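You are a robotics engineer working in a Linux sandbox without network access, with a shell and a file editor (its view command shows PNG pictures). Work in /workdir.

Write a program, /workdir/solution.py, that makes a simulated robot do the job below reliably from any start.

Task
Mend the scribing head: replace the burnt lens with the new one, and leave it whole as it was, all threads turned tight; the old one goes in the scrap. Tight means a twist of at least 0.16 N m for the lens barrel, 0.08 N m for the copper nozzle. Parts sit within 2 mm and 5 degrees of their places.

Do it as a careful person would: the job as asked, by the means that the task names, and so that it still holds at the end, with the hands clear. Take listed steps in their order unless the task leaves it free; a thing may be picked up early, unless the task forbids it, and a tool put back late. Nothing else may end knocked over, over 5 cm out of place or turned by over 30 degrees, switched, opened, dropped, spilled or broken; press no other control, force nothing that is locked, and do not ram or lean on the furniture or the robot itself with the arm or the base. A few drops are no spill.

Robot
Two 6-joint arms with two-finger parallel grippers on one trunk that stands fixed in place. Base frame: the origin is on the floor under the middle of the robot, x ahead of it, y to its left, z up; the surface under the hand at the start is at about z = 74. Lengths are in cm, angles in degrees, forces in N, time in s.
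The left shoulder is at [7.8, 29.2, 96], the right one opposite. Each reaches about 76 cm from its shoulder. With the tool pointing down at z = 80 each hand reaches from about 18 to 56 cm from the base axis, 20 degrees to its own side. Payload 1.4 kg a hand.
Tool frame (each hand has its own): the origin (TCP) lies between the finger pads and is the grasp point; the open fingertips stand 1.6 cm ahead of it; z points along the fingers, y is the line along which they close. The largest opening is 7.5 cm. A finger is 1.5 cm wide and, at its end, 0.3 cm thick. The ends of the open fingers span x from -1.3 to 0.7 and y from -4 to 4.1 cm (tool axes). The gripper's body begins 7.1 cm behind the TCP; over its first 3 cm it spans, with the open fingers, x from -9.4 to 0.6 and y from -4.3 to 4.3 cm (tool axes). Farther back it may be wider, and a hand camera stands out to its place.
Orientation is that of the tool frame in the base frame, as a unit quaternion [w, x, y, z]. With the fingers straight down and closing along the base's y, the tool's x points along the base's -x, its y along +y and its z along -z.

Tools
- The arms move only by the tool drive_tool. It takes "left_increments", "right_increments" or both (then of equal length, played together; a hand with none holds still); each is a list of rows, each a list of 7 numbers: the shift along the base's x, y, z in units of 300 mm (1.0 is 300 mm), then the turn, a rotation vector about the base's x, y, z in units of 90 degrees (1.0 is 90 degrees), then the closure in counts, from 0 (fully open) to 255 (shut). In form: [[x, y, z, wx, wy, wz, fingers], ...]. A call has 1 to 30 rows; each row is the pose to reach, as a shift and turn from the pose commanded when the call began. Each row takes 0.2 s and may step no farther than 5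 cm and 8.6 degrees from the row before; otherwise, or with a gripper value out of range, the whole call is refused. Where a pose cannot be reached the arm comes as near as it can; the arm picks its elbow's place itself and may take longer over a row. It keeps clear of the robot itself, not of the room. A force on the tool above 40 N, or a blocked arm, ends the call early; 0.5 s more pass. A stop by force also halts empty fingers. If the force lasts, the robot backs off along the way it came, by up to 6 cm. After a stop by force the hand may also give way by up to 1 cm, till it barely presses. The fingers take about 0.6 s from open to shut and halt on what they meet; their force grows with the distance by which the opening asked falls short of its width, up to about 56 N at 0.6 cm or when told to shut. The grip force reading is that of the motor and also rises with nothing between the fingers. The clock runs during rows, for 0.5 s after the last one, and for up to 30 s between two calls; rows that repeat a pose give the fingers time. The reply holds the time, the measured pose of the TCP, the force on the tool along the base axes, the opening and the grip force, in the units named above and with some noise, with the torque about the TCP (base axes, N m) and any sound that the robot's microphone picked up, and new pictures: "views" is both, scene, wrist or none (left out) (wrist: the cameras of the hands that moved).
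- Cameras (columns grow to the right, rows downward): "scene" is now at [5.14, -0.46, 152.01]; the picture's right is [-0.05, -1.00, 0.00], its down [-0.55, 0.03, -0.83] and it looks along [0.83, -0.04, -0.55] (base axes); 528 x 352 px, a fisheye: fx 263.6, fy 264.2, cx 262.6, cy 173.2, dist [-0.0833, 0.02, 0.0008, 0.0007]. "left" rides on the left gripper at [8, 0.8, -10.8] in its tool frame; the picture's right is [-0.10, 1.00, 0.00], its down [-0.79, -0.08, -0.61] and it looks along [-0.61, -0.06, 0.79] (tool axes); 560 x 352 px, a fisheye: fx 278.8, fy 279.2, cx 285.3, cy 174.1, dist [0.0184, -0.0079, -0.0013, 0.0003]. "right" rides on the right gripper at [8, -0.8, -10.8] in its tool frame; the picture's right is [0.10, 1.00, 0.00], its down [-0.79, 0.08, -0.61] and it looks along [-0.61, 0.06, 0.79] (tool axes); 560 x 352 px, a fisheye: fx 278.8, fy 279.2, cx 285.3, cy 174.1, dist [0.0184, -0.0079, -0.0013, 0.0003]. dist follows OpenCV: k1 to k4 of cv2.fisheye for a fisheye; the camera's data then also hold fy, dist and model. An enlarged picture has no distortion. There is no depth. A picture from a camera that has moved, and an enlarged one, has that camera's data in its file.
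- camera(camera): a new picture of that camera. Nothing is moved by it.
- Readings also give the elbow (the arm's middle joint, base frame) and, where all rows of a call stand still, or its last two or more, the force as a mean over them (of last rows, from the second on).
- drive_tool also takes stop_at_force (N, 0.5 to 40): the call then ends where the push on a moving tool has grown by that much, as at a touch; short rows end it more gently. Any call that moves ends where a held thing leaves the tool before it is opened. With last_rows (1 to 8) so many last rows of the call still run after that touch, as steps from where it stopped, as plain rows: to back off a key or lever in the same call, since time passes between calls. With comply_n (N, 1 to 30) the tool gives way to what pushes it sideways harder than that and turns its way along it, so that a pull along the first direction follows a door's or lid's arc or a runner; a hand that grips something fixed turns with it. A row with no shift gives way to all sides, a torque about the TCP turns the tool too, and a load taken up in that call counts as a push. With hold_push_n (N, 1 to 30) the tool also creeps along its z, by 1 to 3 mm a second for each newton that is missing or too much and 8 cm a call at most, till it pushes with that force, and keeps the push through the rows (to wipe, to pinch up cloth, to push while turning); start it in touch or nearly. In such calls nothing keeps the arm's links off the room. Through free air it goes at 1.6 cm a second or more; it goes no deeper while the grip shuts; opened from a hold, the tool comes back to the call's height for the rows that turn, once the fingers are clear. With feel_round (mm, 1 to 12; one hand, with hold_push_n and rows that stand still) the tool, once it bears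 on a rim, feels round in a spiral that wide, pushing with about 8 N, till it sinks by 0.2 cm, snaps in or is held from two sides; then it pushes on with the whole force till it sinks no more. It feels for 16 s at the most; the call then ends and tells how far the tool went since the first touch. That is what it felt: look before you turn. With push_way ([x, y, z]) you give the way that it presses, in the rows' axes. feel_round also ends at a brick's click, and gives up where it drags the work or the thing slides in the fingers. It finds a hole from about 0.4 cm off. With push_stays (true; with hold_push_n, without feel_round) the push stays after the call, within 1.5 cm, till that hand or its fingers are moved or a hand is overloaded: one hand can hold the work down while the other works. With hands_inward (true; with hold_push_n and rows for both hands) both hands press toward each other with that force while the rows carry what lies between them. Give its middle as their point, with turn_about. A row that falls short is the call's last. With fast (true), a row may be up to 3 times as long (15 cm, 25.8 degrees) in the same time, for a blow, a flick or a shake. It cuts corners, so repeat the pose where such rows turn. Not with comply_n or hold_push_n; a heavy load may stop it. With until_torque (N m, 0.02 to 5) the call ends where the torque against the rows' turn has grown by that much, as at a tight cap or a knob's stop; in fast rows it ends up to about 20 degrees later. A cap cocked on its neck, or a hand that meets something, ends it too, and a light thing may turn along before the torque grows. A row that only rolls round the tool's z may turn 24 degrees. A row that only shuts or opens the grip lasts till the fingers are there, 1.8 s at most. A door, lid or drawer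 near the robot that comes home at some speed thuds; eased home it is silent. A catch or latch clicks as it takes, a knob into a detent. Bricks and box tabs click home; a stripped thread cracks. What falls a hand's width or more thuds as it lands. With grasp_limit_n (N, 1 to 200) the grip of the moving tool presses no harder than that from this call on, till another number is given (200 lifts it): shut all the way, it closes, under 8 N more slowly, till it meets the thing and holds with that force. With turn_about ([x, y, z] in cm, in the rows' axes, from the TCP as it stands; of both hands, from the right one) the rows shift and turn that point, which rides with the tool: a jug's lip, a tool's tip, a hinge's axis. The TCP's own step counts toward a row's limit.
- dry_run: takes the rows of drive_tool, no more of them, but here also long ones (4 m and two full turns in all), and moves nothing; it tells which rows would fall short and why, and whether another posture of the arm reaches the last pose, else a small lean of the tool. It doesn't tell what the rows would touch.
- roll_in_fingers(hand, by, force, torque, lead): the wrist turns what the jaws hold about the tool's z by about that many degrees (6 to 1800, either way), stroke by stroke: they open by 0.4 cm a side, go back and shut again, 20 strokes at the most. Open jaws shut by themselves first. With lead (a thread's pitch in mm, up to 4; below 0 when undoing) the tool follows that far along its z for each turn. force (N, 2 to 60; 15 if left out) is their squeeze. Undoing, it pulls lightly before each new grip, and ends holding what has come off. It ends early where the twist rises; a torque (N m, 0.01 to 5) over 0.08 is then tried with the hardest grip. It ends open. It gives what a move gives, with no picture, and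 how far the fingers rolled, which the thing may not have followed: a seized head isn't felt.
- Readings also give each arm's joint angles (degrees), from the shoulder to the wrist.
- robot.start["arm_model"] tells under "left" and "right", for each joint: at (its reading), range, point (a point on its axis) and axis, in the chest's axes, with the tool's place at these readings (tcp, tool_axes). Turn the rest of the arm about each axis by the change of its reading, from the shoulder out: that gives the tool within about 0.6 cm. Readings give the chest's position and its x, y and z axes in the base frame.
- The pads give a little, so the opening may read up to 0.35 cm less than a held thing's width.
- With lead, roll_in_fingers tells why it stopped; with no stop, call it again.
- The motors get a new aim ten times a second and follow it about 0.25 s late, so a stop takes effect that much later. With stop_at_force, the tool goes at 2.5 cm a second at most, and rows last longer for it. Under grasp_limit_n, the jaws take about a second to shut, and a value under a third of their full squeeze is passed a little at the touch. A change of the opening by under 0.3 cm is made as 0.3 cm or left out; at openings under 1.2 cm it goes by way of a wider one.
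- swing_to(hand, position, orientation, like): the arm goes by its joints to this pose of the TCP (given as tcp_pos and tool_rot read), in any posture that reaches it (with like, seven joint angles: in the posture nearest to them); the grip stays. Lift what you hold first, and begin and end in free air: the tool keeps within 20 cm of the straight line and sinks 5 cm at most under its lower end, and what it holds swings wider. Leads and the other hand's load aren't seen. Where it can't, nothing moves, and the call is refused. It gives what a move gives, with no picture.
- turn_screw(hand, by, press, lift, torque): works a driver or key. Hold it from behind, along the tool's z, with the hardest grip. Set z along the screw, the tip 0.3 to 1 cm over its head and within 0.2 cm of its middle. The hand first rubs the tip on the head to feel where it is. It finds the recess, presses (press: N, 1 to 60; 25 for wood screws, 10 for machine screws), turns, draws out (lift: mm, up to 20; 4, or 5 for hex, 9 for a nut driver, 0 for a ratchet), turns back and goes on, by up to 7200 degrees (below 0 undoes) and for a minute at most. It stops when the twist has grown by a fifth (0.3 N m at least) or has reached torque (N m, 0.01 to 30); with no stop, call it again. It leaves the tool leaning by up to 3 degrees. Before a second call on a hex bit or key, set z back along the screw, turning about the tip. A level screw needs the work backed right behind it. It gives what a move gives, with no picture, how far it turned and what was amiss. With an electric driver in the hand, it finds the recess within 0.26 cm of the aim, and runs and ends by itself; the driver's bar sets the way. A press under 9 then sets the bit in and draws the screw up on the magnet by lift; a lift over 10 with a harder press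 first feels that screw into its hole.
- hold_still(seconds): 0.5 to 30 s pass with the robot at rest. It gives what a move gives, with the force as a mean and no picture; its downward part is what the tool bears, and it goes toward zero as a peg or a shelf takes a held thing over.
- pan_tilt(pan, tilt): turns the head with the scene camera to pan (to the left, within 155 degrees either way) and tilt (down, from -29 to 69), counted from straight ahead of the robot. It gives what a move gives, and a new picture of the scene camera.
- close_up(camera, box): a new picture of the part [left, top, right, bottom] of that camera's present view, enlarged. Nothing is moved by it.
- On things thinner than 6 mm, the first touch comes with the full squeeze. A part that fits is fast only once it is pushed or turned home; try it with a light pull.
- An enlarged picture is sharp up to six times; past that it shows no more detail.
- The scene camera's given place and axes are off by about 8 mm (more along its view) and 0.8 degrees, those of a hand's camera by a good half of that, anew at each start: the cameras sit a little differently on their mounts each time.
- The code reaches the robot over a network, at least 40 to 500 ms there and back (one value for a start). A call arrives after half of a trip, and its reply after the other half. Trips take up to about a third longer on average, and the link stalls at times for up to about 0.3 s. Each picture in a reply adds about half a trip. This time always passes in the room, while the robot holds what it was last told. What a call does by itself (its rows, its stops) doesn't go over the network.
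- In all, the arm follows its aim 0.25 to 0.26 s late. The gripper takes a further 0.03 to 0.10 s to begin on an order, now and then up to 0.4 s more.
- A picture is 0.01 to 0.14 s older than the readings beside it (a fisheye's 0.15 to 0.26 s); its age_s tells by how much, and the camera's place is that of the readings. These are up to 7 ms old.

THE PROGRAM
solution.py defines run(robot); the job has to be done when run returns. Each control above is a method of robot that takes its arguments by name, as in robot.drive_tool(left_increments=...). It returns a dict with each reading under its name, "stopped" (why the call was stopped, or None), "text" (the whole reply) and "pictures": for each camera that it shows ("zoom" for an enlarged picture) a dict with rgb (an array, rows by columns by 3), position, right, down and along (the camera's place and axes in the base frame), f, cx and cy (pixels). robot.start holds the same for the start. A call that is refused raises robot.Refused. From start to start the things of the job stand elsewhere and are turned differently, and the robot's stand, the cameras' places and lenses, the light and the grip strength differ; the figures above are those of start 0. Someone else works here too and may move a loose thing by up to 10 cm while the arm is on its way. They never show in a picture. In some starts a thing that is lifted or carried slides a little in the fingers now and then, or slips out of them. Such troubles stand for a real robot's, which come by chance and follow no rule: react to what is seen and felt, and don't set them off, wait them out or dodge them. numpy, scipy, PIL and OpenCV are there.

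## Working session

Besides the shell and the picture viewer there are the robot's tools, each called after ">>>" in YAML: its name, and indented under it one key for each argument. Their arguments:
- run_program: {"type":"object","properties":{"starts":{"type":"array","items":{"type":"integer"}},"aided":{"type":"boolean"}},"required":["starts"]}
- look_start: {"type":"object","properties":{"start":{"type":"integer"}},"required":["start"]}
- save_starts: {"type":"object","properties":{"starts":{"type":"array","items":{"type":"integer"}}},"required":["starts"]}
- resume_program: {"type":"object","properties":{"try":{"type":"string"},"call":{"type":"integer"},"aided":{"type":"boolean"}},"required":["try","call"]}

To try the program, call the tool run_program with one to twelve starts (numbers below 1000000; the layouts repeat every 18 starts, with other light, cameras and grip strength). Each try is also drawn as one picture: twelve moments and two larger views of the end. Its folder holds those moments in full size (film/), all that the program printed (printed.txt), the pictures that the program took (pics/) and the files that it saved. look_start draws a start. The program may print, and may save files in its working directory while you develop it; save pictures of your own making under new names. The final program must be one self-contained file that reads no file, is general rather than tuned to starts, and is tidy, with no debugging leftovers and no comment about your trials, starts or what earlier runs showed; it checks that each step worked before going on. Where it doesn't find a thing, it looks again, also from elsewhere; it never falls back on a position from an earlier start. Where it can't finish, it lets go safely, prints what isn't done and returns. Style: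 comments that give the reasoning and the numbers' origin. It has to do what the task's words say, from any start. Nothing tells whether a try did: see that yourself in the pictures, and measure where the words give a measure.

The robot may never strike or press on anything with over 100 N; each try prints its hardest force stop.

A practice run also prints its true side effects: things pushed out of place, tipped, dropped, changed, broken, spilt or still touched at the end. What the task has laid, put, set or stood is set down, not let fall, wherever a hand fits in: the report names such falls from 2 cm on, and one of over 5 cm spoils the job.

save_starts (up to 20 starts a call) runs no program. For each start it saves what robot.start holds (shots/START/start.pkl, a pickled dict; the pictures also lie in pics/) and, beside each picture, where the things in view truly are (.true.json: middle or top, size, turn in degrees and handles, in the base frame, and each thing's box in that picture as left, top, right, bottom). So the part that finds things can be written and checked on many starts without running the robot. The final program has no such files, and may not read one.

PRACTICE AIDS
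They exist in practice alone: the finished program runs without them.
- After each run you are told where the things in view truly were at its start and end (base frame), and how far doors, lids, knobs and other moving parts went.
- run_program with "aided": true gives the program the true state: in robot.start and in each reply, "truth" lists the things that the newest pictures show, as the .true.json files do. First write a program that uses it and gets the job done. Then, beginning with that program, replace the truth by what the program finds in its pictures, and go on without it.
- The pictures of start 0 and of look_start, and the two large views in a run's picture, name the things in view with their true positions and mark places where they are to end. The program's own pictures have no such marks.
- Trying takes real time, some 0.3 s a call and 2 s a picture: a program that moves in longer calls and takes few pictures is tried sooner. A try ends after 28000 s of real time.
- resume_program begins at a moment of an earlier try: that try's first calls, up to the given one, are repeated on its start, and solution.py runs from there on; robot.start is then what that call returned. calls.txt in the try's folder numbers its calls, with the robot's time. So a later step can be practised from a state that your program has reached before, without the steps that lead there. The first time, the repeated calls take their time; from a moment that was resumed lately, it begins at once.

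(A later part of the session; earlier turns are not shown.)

```bash
cd /workdir; cat > dev/brief2.sh <<'EOF'
#!/bin/bash
# usage: brief2.sh RUNDIR FROMCALL TOCALL : the trace without the head's inspection
awk -v a=$2 -v b=${3:-9999} '$1>=a && $1<=b' /workdir/runs/$1/dbg.txt | grep -vE " lag |fit head|check |inspect|scan |  off |TEXT|learn|fingers True" | sed -E 's/head \[[^]]*\] y[-0-9]* t[0-9]*; //; s/ t None//; s/ genuine / g/; s/  +/ /g; s/\[ /[/g; s/ y-?[0-9]+ t/ t/g; s/barrel \[[^]]*\] t0;? ?//; s/lens \[[^]]*\] t0; //' | cut -c1-${4:-170}
EOF
chmod +x dev/brief2.sh; awk '$1>=100 && $1<=121' runs/042_start157/dbg.txt | grep -E "fit|off|check|!!|lag" | cut -c1-130 | head -20; dev/brief2.sh 042_start157 121 330
```

```text
 100   fit new lens 0.82 d [-0.03  0.06 -0.    0.17  2.07 -0.01] at [36.81  6.78 80.83] genuine True
 100   fit head 0.84 d [-0.25 -0.06  0.17  0.11  0.52 -0.71] at [36.5  6.8 74.2]
 102   fit new lens 0.67 d [ 0.06 -0.02 -0.04 -0.11 -0.19 -0.01] at [36.51  6.76 79.64] genuine True
 102   fit head 0.89 d [ 0.09 -0.06  0.01 -0.79 -1.17  0.2 ] at [36.59  6.74 74.21]
 102   off [-0.02 -0.03  0.63]
 103   lag [-0.    0.04  0.2   0.02  0.06  0.17] F [ 0.42 -0.29  2.66] M -0.03 hd -36.8 z 81.62
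 104   fit new lens 0.79 d [ 0.   -0.05 -0.06  0.61 -0.99 -0.01] at [36.61  6.75 78.97] genuine True
 104   fit head 0.92 d [ 0.03 -0.   -0.02 -0.07  0.04 -0.07] at [36.62  6.74 74.2 ]
 104   off [ 0.04 -0.04 -0.03]
 107   fit head 0.80 d [-0.04  0.07  0.06  0.33  0.44 -0.06] at [36.58  6.8  74.25]
 107   fit head 0.97 d [ 0.   -0.   -0.03 -0.01 -0.    0.  ] at [36.58  6.8  74.23]
 107   fit new lens 0.82 d [-0.12  0.06  0.15  2.71  3.65 -0.01] at [36.45  6.88 79.18] genuine True
 107   check True ['new'] False askew True
 107   !! the new lens does not seem to sit right
 111   fit head 0.97 d [ 0.22  0.17 -0.35  0.48  0.11  0.48] at [36.81  6.97 73.88]
 111   fit head 0.97 d [-0.02  0.01  0.07 -0.36  0.09 -0.13] at [36.78  6.98 73.95]
 111   fit new lens 0.98 d [-0.   -0.04 -0.07  0.6   0.21 -0.  ] at [36.78  6.96 78.68] genuine True
 111   check True ['new'] False askew False
 114   fit burnt lens with what is on it 0.95 d [ 0.03  0.04 -0.02  0.14 -0.05 -0.  ] at [26.86 15.08 74.  ] genuine True
 116   fit burnt lens with what is on it 0.95 d [-0.17 -0.21  0.07 -0.24 -0.03 -0.1 ] at [26.7  14.86 74.07] genuine True
 123 !! the spacer ring with what is on it slipped out of the fingers
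 125 route 1 to [31.64 12.15 91.9 ] hd -45 lean 15 clear 4.6
 127 fit new lens 0.96 d [-0.03 -0.01 -0.02 0.71 0.37 -0. ] at [36.83 6.96 78.72] gTrue
 127 TRUE spacer [30.9, 12.5, 75.8] t90; cover [32.2, 11.5, 75.8] t90; gas [34.3, 9.9, 75.7] t145; burnt [28.1, 15.1, 74.9] t0
 127 find_missing 
 132 spot cover window 1 [31. 11.6 75.7] axis [0.8 -0.6 -0. ] toppled True
 133 spot gas ring 1 [33. 10.1 76. ] axis [0.35 -0.4 -0.84] toppled True
 137 route 11 to [35.21 18.89 92. ] hd -116 lean 5 clear 10.0
 142 spot spacer ring 1 [29.8 12.7 75.7] axis [0.79 -0.62 -0.02] toppled True
 142 TRUE spacer [30.9, 12.5, 75.8] t90; cover [32.2, 11.5, 75.8] t90; gas [34.3, 9.9, 75.7] t145; burnt [28.1, 15.1, 74.9] t0
 142 pick spacer ring
 143 route 13 to [31.08 11.69 79.93] hd -38 lean 16 clear 1.8
 145 fit spacer ring 0.99 d [-0.41 -0.21 0.3 0.1 0.11 0.3 ] at [28.72 13.01 76.03] gTrue
 147 fit spacer ring 0.95 d [-0.1 -0.08 -0.04 -0.04 -0.1 -0.12] at [28.62 12.93 75.99] gTrue
 151 squeeze (15, 3.49) True 3.37
 153 set_down spacer ring t 288.5
 153 route 15 to [24.69 -10.51 78.04] hd -89 lean 51 clear 0.1
 155 fit spacer ring 1.00 d [-0.08 0.02 -0.04 -1.32 -0.11 -0.04] at [24.77 -10.57 75.99] gTrue
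 160 fit spacer ring 0.20 d [0.3 1.15 -0.07 0.54 0.26 0.02] at [25.17 -9.9 73.93] gFalse
 160 !! the spacer ring is not where or as it was
 162 route 10 to [31.71 12.12 91.9 ] hd -45 lean 15 clear 2.6
 164 fit new lens 0.95 d [0.03 0.02 -0.06 0.53 0.29 -0. ] at [36.82 6.94 78.67] gTrue
 164 TRUE spacer [26.3, -12.5, 75.7] t90; cover [26.4, -13.9, 75.7] t90; gas [34.3, 9.9, 75.7] t145; burnt [28.1, 15.1, 74.9] t0
 164 find_missing 
 169 spot spacer ring 1 [24.9 -12.3 75.7] axis [0. -1. 0.01] toppled True
 169 TRUE spacer [26.3, -12.5, 75.7] t90; cover [26.4, -13.9, 75.7] t90; gas [34.3, 9.9, 75.7] t145; burnt [28.1, 15.1, 74.9] t0
 169 route 10 to [28.55 38.19 101. ] hd 20 lean 0 clear 4.5
 170 calibrate head t 347.5
 170 route 14 to [32.16 1.37 91.91] hd 50 lean 15 clear 4.7
 173 route 9 to [39.4 -0.09 91.97] hd 114 lean 15 clear 5.4
 175 route 16 to [29.69 7.99 91.97] hd -14 lean 15 clear 6.0
 177 route 10 to [32.37 1.15 92. ] hd 50 lean 0 clear 5.8
 179 pick spacer ring
 180 route 12 to [25.2 -16.94 78.41] hd 90 lean 52 clear 1.4
 182 fit spacer ring 0.63 d [-0.73 -0.76 -0.16 -3.21 -0.04 -2.5 ] at [24.45 -12.65 75.5 ] gTrue
 182 route 2 to [24.29 -17.12 78.93] hd 88 lean 41 clear 0.8
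 184 fit spacer ring 0.00 d [0. 0. 0. 0. 0. 0.] at [24.45 -12.65 75.5 ] gTrue
 184 !! the spacer ring is not where or as it was
 186 route 9 to [32.32 0.92 91.97] hd 50 lean 15 clear 4.7
 188 fit new lens 0.96 d [0.01 -0. 0.01 -0.27 0.18 0. ] at [36.81 6.52 78.78] gTrue
 188 TRUE spacer [26.3, -12.5, 75.7] t90; cover [26.4, -13.9, 75.7] t90; gas [34.3, 9.9, 75.7] t145; burnt [28.1, 15.1, 74.9] t0
 188 find_missing 
 192 route 14 to [18.59 -11.44 92. ] hd -45 lean 5 clear 4.2
 200 spot spacer ring 1 [25.2 -12.9 75.8] axis [-0.02 -1. -0.01] toppled True
 200 TRUE spacer [26.3, -12.5, 75.7] t90; cover [26.4, -13.9, 75.7] t90; gas [34.3, 9.9, 75.7] t145; burnt [28.1, 15.1, 74.9] t0
 200 pick spacer ring
 201 route 29 to [25.14 -16.72 78.92] hd 89 lean 46 clear 1.7
 203 fit spacer ring 0.65 d [-0.76 -0.12 -0.29 2.59 0. -0.22] at [24.46 -12.11 75.57] gTrue
 205 fit spacer ring 0.43 d [-0.22 1.26 -0.4 -5.8 0.17 -1. ] at [24.24 -10.84 75.17] gFalse
 206 route 1 to [24.37 -16.98 78.41] hd 89 lean 48 clear 0.9
 208 fit spacer ring 0.00 d [0. 0. 0. 0. 0. 0.] at [24.46 -12.11 75.57] gTrue
 208 !! the spacer ring is not where or as it was
 210 route 10 to [32.14 0.96 91.94] hd 50 lean 15 clear 4.7
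 212 fit new lens 0.98 d [0.01 -0.02 0.01 -0.25 0.32 -0. ] at [36.78 6.5 78.69] gTrue
 212 TRUE spacer [26.3, -12.5, 75.7] t90; cover [26.4, -13.9, 75.7] t90; gas [34.3, 9.9, 75.7] t145; burnt [28.1, 15.1, 74.9] t0
 212 find_missing 
 216 route 14 to [18.6 -11.33 92. ] hd -45 lean 5 clear 4.2
 222 spot spacer ring 1 [25.2 -12.8 75.9] axis [-0.01 -1. -0.01] toppled True
 222 TRUE spacer [26.3, -12.5, 75.7] t90; cover [26.4, -13.9, 75.7] t90; gas [34.3, 9.9, 75.7] t145; burnt [28.1, 15.1, 74.9] t0
 222 pick spacer ring
 223 route 29 to [25.12 -16.68 78.96] hd 89 lean 46 clear 1.7
 225 fit spacer ring 0.71 d [-0.66 -0.32 -0.32 0.41 -0.02 -1.65] at [24.53 -12.25 75.58] gTrue
 227 fit spacer ring 0.66 d [0.14 0.14 -0.14 -2.76 0.5 -12.03] at [24.67 -12.11 75.44] gFalse
 228 route 1 to [24.32 -17.01 78.61] hd 88 lean 46 clear 0.7
 230 fit spacer ring 0.77 d [-0.07 0.12 0.02 1.11 -0.06 1.09] at [24.45 -12.14 75.6 ] gTrue
 232 fit spacer ring 0.59 d [-0.47 0.57 -0.22 -1.61 -0.53 15. ] at [23.98 -11.56 75.38] gFalse
 233 route 1 to [24.35 -16.96 78.53] hd 89 lean 47 clear 0.9
 235 fit spacer ring 0.78 d [0.01 0.02 -0.07 -3.36 0.09 -0.2 ] at [24.47 -12.12 75.52] gTrue
 237 fit spacer ring 0.67 d [-0.04 -0.12 -0.05 -0.15 -0.06 -3.24] at [24.43 -12.24 75.47] gFalse
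 238 route 1 to [24.35 -16.76 78.74] hd 88 lean 44 clear 0.9
 240 fit spacer ring 0.78 d [0.03 -0.26 0.08 1.26 0.06 1.72] at [24.5 -12.38 75.61] gTrue
 242 fit spacer ring 0.77 d [-0.06 0.2 -0.16 -2.93 0.06 -7.72] at [24.44 -12.19 75.45] gFalse
 243 route 1 to [24.51 -17.1 78.71] hd 90 lean 45 clear 1.2
 245 fit spacer ring 0.77 d [-0.01 0.09 -0.04 -1.74 0.06 -0.2 ] at [24.49 -12.29 75.56] gTrue
 247 fit spacer ring 0.67 d [-0.12 0.22 -0. -1.03 0.03 1. ] at [24.38 -12.07 75.56] gTrue
 249 squeeze (15, 3.49) True 3.37
 250 set_down spacer ring t 617.1
 250 route 30 to [26.87 -13.54 78.39] hd -25 lean 21 clear 1.1
 253 fit spacer ring 0.00 d [-0.19 0.26 -0.07 0. 0. 0. ] at [26.93 -13.46 75.99] gFalse
 253 fit spacer ring 0.00 d [-0.17 0.29 -0.06 0. 0. 0. ] at [26.96 -13.43 75.99] gFalse
 253 !! the spacer ring has slid in the fingers
 253 set_down spacer ring
 253 route 1 to [26.87 -13.54 78.39] hd -25 lean 21 clear 2.6
 255 fit spacer ring 0.00 d [-0.19 0.26 -0.07 0. 0. 0. ] at [26.94 -13.46 75.99] gFalse
 255 fit spacer ring 0.00 d [-0.17 0.29 -0.06 0. 0. 0. ] at [26.97 -13.43 75.99] gFalse
 255 route 5 to [30.82 -21.59 78.39] hd -61 lean 21 clear 3.9
 257 fit spacer ring 0.00 d [0.01 0.35 -0.07 0. 0. 0. ] at [30.96 -21.63 75.94] gFalse
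 257 fit spacer ring 0.00 d [0.02 0.32 -0.06 0. 0. 0. ] at [30.98 -21.65 75.95] gFalse
 257 route 33 to [42.72 -21.39 78.39] hd 117 lean 21 clear 1.4
 260 fit spacer ring 0.00 d [-0. -0.38 -0.08 0. 0. 0. ] at [42.62 -21.46 76.04] gFalse
 260 fit spacer ring 0.00 d [-0.09 -0.36 -0.06 0. 0. 0. ] at [42.53 -21.44 76.06] gFalse
 260 route 35 to [22.87 20.44 78.39] hd -32 lean 21 clear 2.2
 263 fit spacer ring 0.00 d [-0.16 0.28 -0.06 0. 0. 0. ] at [22.94 20.64 76.02] gFalse
 263 fit spacer ring 0.41 d [-0.57 0.44 0.17 1.62 1.07 0.37] at [22.53 20.81 76.25] gFalse
 268 fit spacer ring 0.56 d [0.84 -0.33 0.13 -0.43 0.43 -0. ] at [23.61 20.18 74.13] gTrue
 268 !! the spacer ring is not where or as it was
 270 route 20 to [32.09 0.98 91.86] hd 50 lean 15 clear 2.4
 272 fit new lens 0.95 d [0. -0.01 0.01 -0.23 0.43 0. ] at [37. 6.41 78.83] gTrue
 272 TRUE spacer [24.6, 20.0, 74.9] t0; cover [24.6, 20.0, 76.3] t0; gas [34.3, 9.9, 75.7] t145; burnt [28.1, 15.1, 74.9] t0
 272 find_missing 
 276 route 7 to [17.49 14.86 92. ] hd 38 lean 5 clear 4.2
 284 route 5 to [21.11 12.26 92. ] hd 70 lean 5 clear 4.2
 292 route 5 to [25.56 11.97 92. ] hd 102 lean 5 clear 4.2
 298 route 18 to [28.55 -38.23 101. ] hd -20 lean 0 clear 3.8
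 303 route 17 to [29.52 9.51 92. ] hd -22 lean 5 clear 5.0
 308 route 10 to [31.76 0.27 92. ] hd 50 lean 5 clear 5.9
 314 route 9 to [41.24 -0.46 92. ] hd 122 lean 5 clear 5.9
 319 route 21 to [28.61 -0.27 92. ] hd -40 lean 5 clear 5.9
 321 route 11 to [28.7 -10.67 92. ] hd 40 lean 5 clear 5.9
 327 route 10 to [38.95 -12.39 92. ] hd 120 lean 5 clear 5.8
```

```bash
cd /workdir; wc -l src/*.py; ls; ls runs 2>/dev/null | tail -5
```

```text
   143 src/a_geometry.py
   236 src/b_view.py
   484 src/c_parts.py
   275 src/d_arm.py
    67 src/e_bench.py
   101 src/f_plan.py
   224 src/g_place.py
   374 src/h_hands.py
    89 src/i_wrench.py
   224 src/j_job.py
     2 src/z_run.py
  2219 total
dev
pics
runs
shots
solution.py
solution_v5.py
src
src_v1
src_v2
src_v3
src_v4
src_v5
start0
040_start144
041_start144
042_start156
042_start157
042_start158
```

```bash
cd /workdir; cat src/j_job.py src/z_run.py
```

```text
# ---------------------------------------------------------------- the job

class Job(Handler):
    """Each step is chosen from where the parts are known to be. So after any trouble it is enough to
    empty the hand and see anew where they are."""

    WHOLE = [NEW, *ABOVE_LENS]

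    def __init__(self, robot):
        super().__init__(robot)
        self.barrel = Barrel()
        self.head, self.tray = Head([BURNT, *ABOVE_LENS], self.barrel), Tray()
        self.mishap = None      # where the hand was at the last trouble

    # -- knowing where things are

    def survey(self):
        """Find the head and map the bench round it, then the other things, and learn the nearer arm's errors."""
        def side_views():
            for arm in self.arms:
                self.arm = arm
                self.stand_back(inward=65)
                view = arm.glance()
                self.stand_back()
                yield view

        for arm in self.arms:
            self.arm = arm
            self.stand_back()
        self.overview = View(self.robot.pan_tilt(pan=0, tilt=62)["pictures"]["scene"])
        first, second = itertools.tee(self.scene_views())
        if not self.scan(itertools.chain(first, side_views()), [self.head]):
            raise Trouble("the head is nowhere to be seen")
        self.bench = Bench(self.overview, self.head)
        self.scan(second, self.missing())
        self.arm = min(self.arms, key=lambda arm: arm.distance(self.head.T[:3, 3]))

    def missing(self):
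        """The things whose place is not known. Rings come as all the piles that they might form, the tallest first."""
        piles = {(lens, *ABOVE_LENS)[low:high] for lens in (BURNT, NEW) for low, high in itertools.combinations(range(5), 2)}
        things = [self.tray, self.barrel, *map(Pile, sorted(piles, key=lambda rings: (-len(rings), rings)))]
        return [thing for thing in things if not any(known.holds(thing) for known in self.things)]

    def strewn(self):
        """The fallen parts that are yet to be stood up, or to go in the scrap."""
        return [thing for thing in self.things if thing.toppled and not (thing.rings == [BURNT] and self.scrapped())]

    def find_missing(self):
        if self.scan(self.all_views(self.mishap), self.missing(), self.mishap):
            return
        if not self.strewn():
            self.fallen = True
            raise Trouble(f"the {self.missing()[-1].name} is nowhere to be seen")
        self.tidy()     # it may lie under one of the others

    def tidy(self):
        """Deal with the handiest of the fallen parts. Rings that lie in one another are taken from the ends, the mouth first."""
        def goal(part):
            return self.tray if part.rings == [BURNT] and self.tray in self.things else self.arm

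        def cost(part):
            at_foot, at_mouth = self.nested(part)
            return self.best_carry(part, goal(part))[0] + at_mouth * (100 if at_foot else 15)

        part = min(self.strewn(), key=cost)
        was = part.centre
        self.carry(part, goal(part))
        if part in self.strewn() and tilt_of(part.T) > 135:
            self.bench.occupy(was[:2])      # so that it is not carried to and fro
            raise Trouble(f"the {part.name} is still upside down")

    def inspect(self):
        """See what is on the head: a part that was lost may have landed there, or one may have been knocked off."""
        head = self.head
        rings, barrel = head.rings, head.barrel
        lost = [thing.rings for thing in self.missing() if thing.rings and (thing.rings[0] in ABOVE_LENS) == bool(rings)]
        self.barrel.toppled &= self.barrel in self.things
        states = [(rings, self.barrel)] * (self.barrel not in self.things)
        states += [(rings + more, None) for more in lost] + [(rings[:count], None) for count in range(len(rings), -1, -1)]
        for side in (0.5, 0.2, 0.8):
            head.barrel = self.barrel       # the picture has to hold the tallest that the head may be
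            self.face(head, side=side)
            view = self.look(head, margin=1.5)
            for head.rings, head.barrel in states:
                if self.check_head(view):
                    self.unsure = False
                    return
            head.rings, head.barrel = rings, barrel
            self.seek(head)
        raise Trouble("the head can't be seen clearly")

    # -- the threads

    def wrench(self, thread, sense):
        self.use(self.nearer_arm(self.head))
        return Wrench(self, thread, sense)

    def unscrew(self):
        """Breaking the thread loose takes 0.25 N m, turning it on 0.05. It is turned 70 degrees beyond its end."""
        thread = self.head.thread
        wrench = self.wrench(thread, 1)
        for strokes in range(20):
            wrench.grip()
            if not strokes:
                wrench.stroke(30, 18, 5)
            wrench.stroke(THREAD + 70 - thread.undone, 11)
            last = thread.undone > THREAD + 50
            wrench.release(wrench.middle if last else wrench.ends[0])
            if last and thread.undone > THREAD + 30:
                return wrench.leave()
        raise Trouble("the barrel does not come loose")

    def tighten(self, thread):
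        """Run a thread down by count, and feel for its seat over the last 50 degrees."""
        head, wrench = self.head, self.wrench(thread, -1)
        for _ in range(20):
            wrench.grip()
            if thread.undone > 51:
                wrench.stroke(thread.undone - 50, 11, until_torque=0.35)
            tight = wrench.room > 1 and wrench.twist()
            wrench.release(wrench.middle if tight else wrench.ends[0])
            if tight and thread.undone > 200:
                # That far from home, the barrel has jammed: it has to come off and go on anew.
                head.askew = True
                return wrench.leave()
            if tight and abs(head.dragged) > 12:
                # The whole head is turned back as it stood, with its weight off the bench, and tried again.
                wrench.grip()
                wrench.stroke(head.dragged, -3, 5)
                wrench.release(wrench.middle)
            elif tight:
                thread.tight = True
                return wrench.leave()
            elif thread.undone < -720:
                break
        raise Trouble(f"the {thread.name} does not come tight")

    # -- the order of work

    def scrapped(self):
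        return self.tray in self.things and any(
            BURNT in thing.rings and np.abs(apply(inv(self.tray.T), thing.T[:3, 3])[:2]).max() < TRAY_HALF - 1
            for thing in self.things)

    def undone(self):
        head = self.head
        return [words for words, done in (
            ("the new lens is not in the head", NEW in head.rings),
            ("the head is not whole", head.rings == self.WHOLE and head.barrel and not head.askew),
            ("the threads are not tight", head.thread.tight and head.nozzle.tight),
            ("the burnt lens has not been seen in the scrap", self.scrapped())) if not done]

    def step(self):
        """Do the next thing that is to be done."""
        arm, head = self.arm, self.head
        right = next((level for level, ring in enumerate(head.rings) if ring != self.WHOLE[level]), len(head.rings))
        if not self.bench:
            self.survey()
        elif arm.load:
            self.set_down(arm.load, arm)
        elif arm is not self.calibrated:
            self.calibrate(head)
        elif self.unsure:
            self.withdraw()
            self.inspect()
        elif self.missing():
            self.find_missing()
        elif self.strewn():
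            self.tidy()
        elif head.barrel and (head.askew or right < len(self.WHOLE)):
            head.thread.tight = False
            if head.thread.undone < THREAD:
                self.unscrew()
            else:
                self.unsure = head.askew
                self.carry(self.barrel, arm)
        elif head.askew:
            self.unsure = True
            self.carry(Pile(head.rings[-1:]), arm)
        elif right < len(head.rings):
            # The rings are lifted off the burnt lens only on the bench. There it slides aside if they
            # rub on it, while in the collar it would be tipped out.
            self.carry(Pile(head.rings[right:]), arm)
        elif right < len(self.WHOLE):
            rings = self.owner(Pile([self.WHOLE[right]])).rings
            self.carry(Pile(rings[rings.index(self.WHOLE[right]):]), head)
        elif not head.barrel:
            head.thread.undone = THREAD
            self.carry(self.barrel, head)
        elif not (head.thread.tight and head.nozzle.tight):
            self.tighten(head.nozzle if head.thread.tight else head.thread)
        else:
            self.carry(Pile([BURNT]), self.tray)

    def leave(self):
        """Set down what may still be held, at worst right where the hand is, and take the hand away."""
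        arm, troubles = self.arm, (Trouble, self.robot.Refused)
        with contextlib.suppress(*troubles):
            if arm.load:
                self.set_down(arm.load, arm)
        with contextlib.suppress(*troubles):
            if arm.load:
                arm.move(lifted(arm.aim, BENCH - 0.5 - (arm.T @ arm.load.hold)[2, 3]), 0.4, stop_at_force=10)
        for act in (self.withdraw, self.stand_back):
            with contextlib.suppress(*troubles):
                act()

    def work(self):
        # Without trouble the job takes a dozen steps; a pile that has fallen apart adds some thirty.
        troubles = []
        for _ in range(90):
            if not self.undone() or any(troubles.count(words) == 5 for words in troubles):
                break
            try:
                self.step()
            except (Trouble, self.robot.Refused) as trouble:
                print(f"Trouble: {trouble}.")
                troubles.append(str(trouble))
                self.unsure, self.mishap = True, self.arm.T[:3, 3]
                self.fallen |= isinstance(trouble, Slip) or len(troubles) > 2
        self.leave()
        print("Not finished: " + "; ".join(self.undone()) + "." if self.undone() else "The head is mended.")


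def run(robot):
    Job(robot).work()
```

```bash
cd /workdir; cat src/g_place.py src/e_bench.py
```

```text
# ---------------------------------------------------------------- finding things and going to them

class Workplace:
    """The two arms, the things that stand on the bench, and the means to see and reach them."""

    def __init__(self, robot):
        self.robot = robot
        self.arms = [Arm(robot, side) for side in ("left", "right")]
        self.calibrated = None  # the arm by whose idea the things' places are given
        self.things = []        # those on the bench whose place is known
        self.head = self.tray = None
        self.bench = self.overview = None
        self.unsure = False     # whether something has gone wrong since the head was last inspected
        self.fallen = False     # whether parts may lie in any attitude

    # -- moving

    @property
    def idle(self):
        return self.arms[self.arm is self.arms[0]]

    def nearer_arm(self, thing):
        """The arm at work, unless the other is nearer to a thing by 6 cm."""
        return min(self.arms, key=lambda arm: arm.distance(thing.T[:3, 3]) - 6 * (arm is self.arm))

    def use(self, arm):
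        """Go on with this arm. Each has its own errors, and so its own idea of where things are."""
        if arm is not self.arm:
            self.stand_back()
            self.arm = arm
            self.calibrate(self.head)

    def planner(self, opening, but=(), load=None):
        return Planner(self.arm, self.bench, [thing for thing in self.things if thing not in but], opening, load)

    def travel(self, goal):
        arm = self.arm
        stopped = arm.follow(self.planner(arm.opening, load=arm.load).route(goal, 2.0 if arm.load else 3.0))
        if stopped:
            raise Trouble(f"the hand was {stopped}")

    def withdraw(self):
        """Open the fingers and take them straight up, over the height of the whole head."""
        arm = self.arm
        arm.open_to(min(OPEN, max(arm.opening, Barrel.width) + 1.2))
        way = line(arm.aim, lifted(arm.aim, max(0, BENCH + 17.5 - arm.aim[2, 3])))
        way = list(itertools.compress(way, np.minimum.accumulate(arm.solve(way)[1]) > 0.5))
        if way:
            arm.follow(way)

    def stand_back(self, inward=0):
        """Take the hand up and out to its side, where it hides nothing from the scene camera."""
        arm = self.arm
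        side = np.sign(arm.shoulder[1])
        goal = tool_pose([*(arm.shoulder + 24 * rot(UP * 20 * side)[:, 0])[:2], 101], (20 - inward) * side)
        if self.bench:
            self.travel(goal)
        else:
            arm.move(goal, 4)

    def face(self, head, lean=15, side=0.5):
        """Bring the camera before the head. `side`, from 0 to 1, chooses among the headings within reach."""
        for hold in (holding(17, lean, 7), holding(15, lean + 12, 9), holding(13, lean + 24, 11)):
            headings, costs = self.planner(OPEN).costs(head.T, hold)
            if (costs < 3).any():
                heading = np.percentile(headings[costs < 3], 10 + 80 * side, method="nearest")
                return self.travel(held_at(head.T, hold, heading))
        raise Trouble("the head is out of reach")

    # -- looking

    def look(self, *things, margin=0.3):
        """An enlarged picture of these things from the hand."""
        if self.arm.load:
            self.arm.load.T = self.arm.T @ self.arm.load.hold
        points = np.vstack([solid for thing in things for solid in thing.solids(thing.T)])
        return self.arm.look(np.vstack([points + margin * step for step in (*np.eye(3), *-np.eye(3))]))

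    def shaded(self, view, thing):
        """The view with all that stands before this thing as covers."""
        def distance(thing):
            return norm(apply(thing.T, UP * thing.height) - view.eye)

        others = [other for other in (*self.things, self.arm.load) if other and other is not self.tray
                  and not other.holds(thing) and distance(other) < distance(thing)]
        return view.covered([solid for other in others for solid in other.solids(other.T)])

    def fit(self, view, thing, reach, slack=STANDING, yaws=(0,)):
        """Fit a thing within `reach` of its pose, and keep the new pose if it is there."""
        view = self.shaded(view, thing)
        guess = thing.guess(view, thing.T, reach, yaws)
        if thing.toppled and thing is not self.arm.load:
            fit = refine(view, thing.visible, guess, TOPPLED, 0.4)
            if reach > 2:       # a clear view from above: another attitude may turn out to suit it much better
                fit.score += 5
                fit = weigh_rivals(view, thing, fit, thing.sure)
        else:
            prior = thing.T if slack is FREE else standing(guess[:2, 3], yaw_of(guess), thing.floor)
            fit = refine(view, thing.visible, guess, slack, 0.3, prior)
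        there = fit.share > thing.seen and thing.genuine(view, fit.T)
        if there:
            thing.T = fit.T
        return there

    def see(self, thing, reach):
        yaws = (0, -6, 6, -12, 12) if len(thing.yaws) > 1 else (0,)
        return self.fit(self.look(thing, margin=reach), thing, reach, yaws=yaws)

    def spot(self, view, thing, near):
        """Seek a thing all over a view, and list it among the bench's things if it is found."""
        others = [other for other in self.things if other is not thing]
        from_hand = view.eye[2] < BENCH + 55
        thing.toppled, fits = self.fallen and thing not in (self.head, self.tray), []
        for mark in marks(view, thing):
            # From afar a drawing is not to be told from a part that stands before it.
            end = mark if from_hand else view.onto(view.pix(mark), BENCH)[0]
            if (near is not None and norm((mark - near)[:2]) > 35) or (self.bench and self.bench.printed(view.eye, end)):
                continue
            if thing.toppled and from_hand:
                # In one attitude or another, a ring would pass for the collar or the nozzle.
                if any(other.distance(np.linspace(view.eye, mark, 100)).min() < -0.5 for other in others):
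                    continue
                close = self.arm.look(cuboid(pose(mark), *[thing.height / 2 + 2.5] * 2, 0, 0))
                fit = fit_fallen(close, thing, mark)
                # Hidden edges are left out there, so what counts is that enough are found, and not on a known thing.
                if fit.share > 0.68 and fit.score > 30:
                    centre = apply(fit.T, UP * thing.height / 2)
                    if all(other.distance(centre) > 0.1 for other in others) and not self.bench.printed(view.eye, centre):
                        fits.append(fit)
            elif all(other is self.tray or norm((mark - other.centre)[:2]) > 2.5 for other in others):
                fit = fit_standing(view, thing, mark)
                # Half of a ring's 80 points would suit a corner of the tray too, or the nozzle behind a finger.
                fits += [fit] * (fit.share > thing.sure and (fit.count > 55 or not thing.rings))
        if fits:
            thing.T, thing.floor = max(fits, key=lambda fit: fit.share).T, BENCH
            self.things = [*others, thing]
        return bool(fits)

    def scan(self, views, things, near=None):
        """Seek these things in these views. Of piles that have a ring in common, the first to be found
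        counts. Whether none is left to be found."""
        wanted = list(things)
        for view in views:
            for thing in things:
                if thing in wanted and self.spot(view, thing, near):
                    wanted = [other for other in wanted if not thing.holds(other)]
            if not wanted:
                return True
        return False

    def scene_views(self):
        """Enlarged, overlapping pictures of the bench from the scene camera, the middle ones first."""
        for y in (-21, 21, -60, 60):
            view = enlarge(self.robot, "scene", self.overview, cuboid(standing((46, y)), 28, 32, 0, 0), 0)
            view.T = pose([*self.bench.shift, 0]) @ view.T if self.bench else view.T
            view.covers = [cuboid(pose([SHELF[0] - 6, 0, 0]), 5, SHELF[1], SHELF[2] - 1, SHELF[2] - 1)]
            yield view

    def views_round(self, point):
        """From the empty hand, on up to three sides of a point."""
        hold = holding(17, 5, 8)
        headings, costs = self.planner(self.arm.opening).costs(standing(point), hold)
        headings = headings[np.isfinite(costs)]
        for heading in np.unique(np.percentile(headings, [50, 10, 90], method="nearest")) if len(headings) else ():
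            self.travel(held_at(standing(point), hold, heading))
            yield self.arm.glance()

    def all_views(self, near):
        """From where the hand is, from round the point where a thing was lost, from the scene camera,
        and from round each known thing. A hand that is carrying something stays where it is."""
        yield self.arm.glance()
        if self.arm.load:
            yield from self.scene_views()
            return
        if near is not None:
            yield from self.views_round(near)
        self.stand_back()
        yield from self.scene_views()
        for thing in self.things:
            yield from self.views_round(thing.centre)

    def seek(self, thing):
        """The head or the tray is not where it was."""
        if not self.scan(self.all_views(thing.T[:3, 3]), [thing], thing.T[:3, 3]):
            raise Trouble(f"the {thing.name} is nowhere to be seen")

    def calibrate(self, head):
        """Look at the head from several sides, to learn by how much this arm's readings are off."""
        arm, before = self.arm, head.T
        arm.open_to(OPEN)
        first = stand = 100 * len(arm.sightings)
        wanted = [(15, 0.5), (15, 1), (15, 0), (0, 0.5)]        # lean and side
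        for _ in range(8):
            self.face(head, *wanted[0])
            if not arm.mount_error.any():
                arm.find_fingers()
            # At first the camera may point 6 degrees off and lie 2 cm beside its place.
            reach = 2.0 if len(wanted) < 4 else 4.5
            view = self.look(head, margin=reach / 2)
            guess = head.guess(view, head.T, reach, range(-8, 9, 4))
            fit = refine(view, head.visible, guess, [2, 2, 2, 5, 5, 5], 0.4)
            if fit.share < 0.75:
                self.seek(head)
                stand += 1
                continue
            stand += int(len(wanted) < 3 and norm(fit.T[:2, 3] - head.T[:2, 3]) > 1)
            seen = arm.learn(view, fit, stand)
            head.T = standing(seen[:2, 3], yaw_of(seen))
            wanted.pop(0)
            if not wanted:
                break
        else:
            raise Trouble("the head can't be seen clearly from the hand")
        self.calibrated = arm
        # The scene camera errs alike for all things, unless it was the head that has been moved.
        shift = (head.T - before)[:2, 3]
        if stand == first and norm(shift) < 4:
            self.bench.shift += shift
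            for thing in self.things:
                if thing is not head:
                    thing.T = pose([*shift, 0]) @ thing.T


# ---------------------------------------------------------------- the bench

class Bench:
    """What the scene camera shows of the bench itself: where it is bare, and where the leaflet stands."""

    CELL, CORNER, SHAPE = 0.5, np.array([10.0, -65.0]), (160, 260)      # a map of all that the arms reach
    LEAFLET = np.array([14.5, 21.0, 28.7])      # a tilted A3 sheet: how far it leans back, half its width, its height

    def __init__(self, view, head):
        self.shift = np.zeros(2)        # from the scene camera's idea of a place to the arm's
        cells = np.moveaxis(np.indices(self.SHAPE), 0, -1) * self.CELL + self.CORNER
        uv = view.pix(np.c_[cells.reshape(-1, 2), np.full(cells[..., 0].size, BENCH)]).reshape(cells.shape)
        top = cv2.remap(cv2.GaussianBlur(view.image, (0, 0), 0.6), np.float32(uv), None, cv2.INTER_LINEAR)
        around = np.abs(np.linalg.norm(cells - head.T[:2, 3], axis=-1) - 8) < 2
        top = top / np.median(top[around], axis=0)
        light = top.mean(-1)
        tint = np.ptp(cv2.GaussianBlur(top / light[..., None], (0, 0), 1.5), axis=-1)
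        self.leaflet = self.find_leaflet(top[..., 0], (tint < 0.08) & (light > 0.65) & (light < 1.2), head)
        # Bare bench has the tint of the grey round the head and no edges. The floor is much alike, but it
        # is not joined to what lies beside or behind the head.
        even = (tint < 0.04) & (np.hypot(*np.gradient(light)) < 0.04) & (np.abs(light - 1) < 0.3)
        regions, _ = ndimage.label(ndimage.binary_opening(even, iterations=3))
        behind = (cells - head.T[:2, 3]) @ (head.T[:2, 3] if self.leaflet is None else self.leaflet[:2, 0]) > 0
        bare = np.isin(regions, regions[around & behind]) & (regions > 0)
        self.room = ndimage.distance_transform_edt(bare) * self.CELL

    def occupy(self, xy):
        """Something has turned up here."""
        cells = np.moveaxis(np.indices(self.SHAPE), 0, -1) * self.CELL + self.CORNER
        self.room = np.minimum(self.room, np.linalg.norm(cells + self.shift - xy, axis=-1) - 5)

    def at(self, image, xy):
        cells = (np.asarray(xy)[..., :2] - self.shift - self.CORNER) / self.CELL
        return ndimage.map_coordinates(np.float32(image), np.moveaxis(cells, -1, 0), order=1)

    def find_leaflet(self, light, grey, head):
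        """Its foot is a long straight step from grey bench to cream paper, somewhere behind the head.
        The pose's x points behind it."""
        best, best_score = None, 0.15
        grid = np.moveaxis(np.mgrid[3:40:self.CELL, -55:55], 0, -1)
        for yaw in range(-76, 77, 2):
            turn = rot(UP * yaw)[:2, :2]
            points = head.T[:2, 3] + grid @ turn.T
            step = self.at(light, points + 0.5 * turn[:, 0]) - self.at(light, points - 0.5 * turn[:, 0])
            step = np.clip(step, 0, 0.6) * (0.3 + 0.7 * self.at(grey, points - 2 * turn[:, 0]))
            score = ndimage.uniform_filter1d(step, int(2 * self.LEAFLET[1]), axis=1, mode="constant")
            if score.max() > best_score:
                best, best_score = standing(points.reshape(-1, 2)[score.argmax()], yaw), score.max()
        return best

    def in_leaflet(self, points):
        return apply(inv(self.leaflet), points - [*self.shift, 0])

    def printed(self, eye, point):
        """Whether the line of sight to this point runs into the leaflet: what seems to be there is a drawing."""
        if self.leaflet is None:
            return False
        return bool((self.leaflet_gap(np.linspace(eye, point, 200)) < 0.01).any())

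    def leaflet_gap(self, points):
        """About how far these points are from the leaflet and the space under it."""
        if self.leaflet is None:
            return np.full(len(points), np.inf)
        (x, y, z), (back, half, height) = self.in_leaflet(points).T, self.LEAFLET
        return np.max([(z * back - x * height) / np.hypot(back, height), np.abs(y) - half - 2, z - height], axis=0)
```

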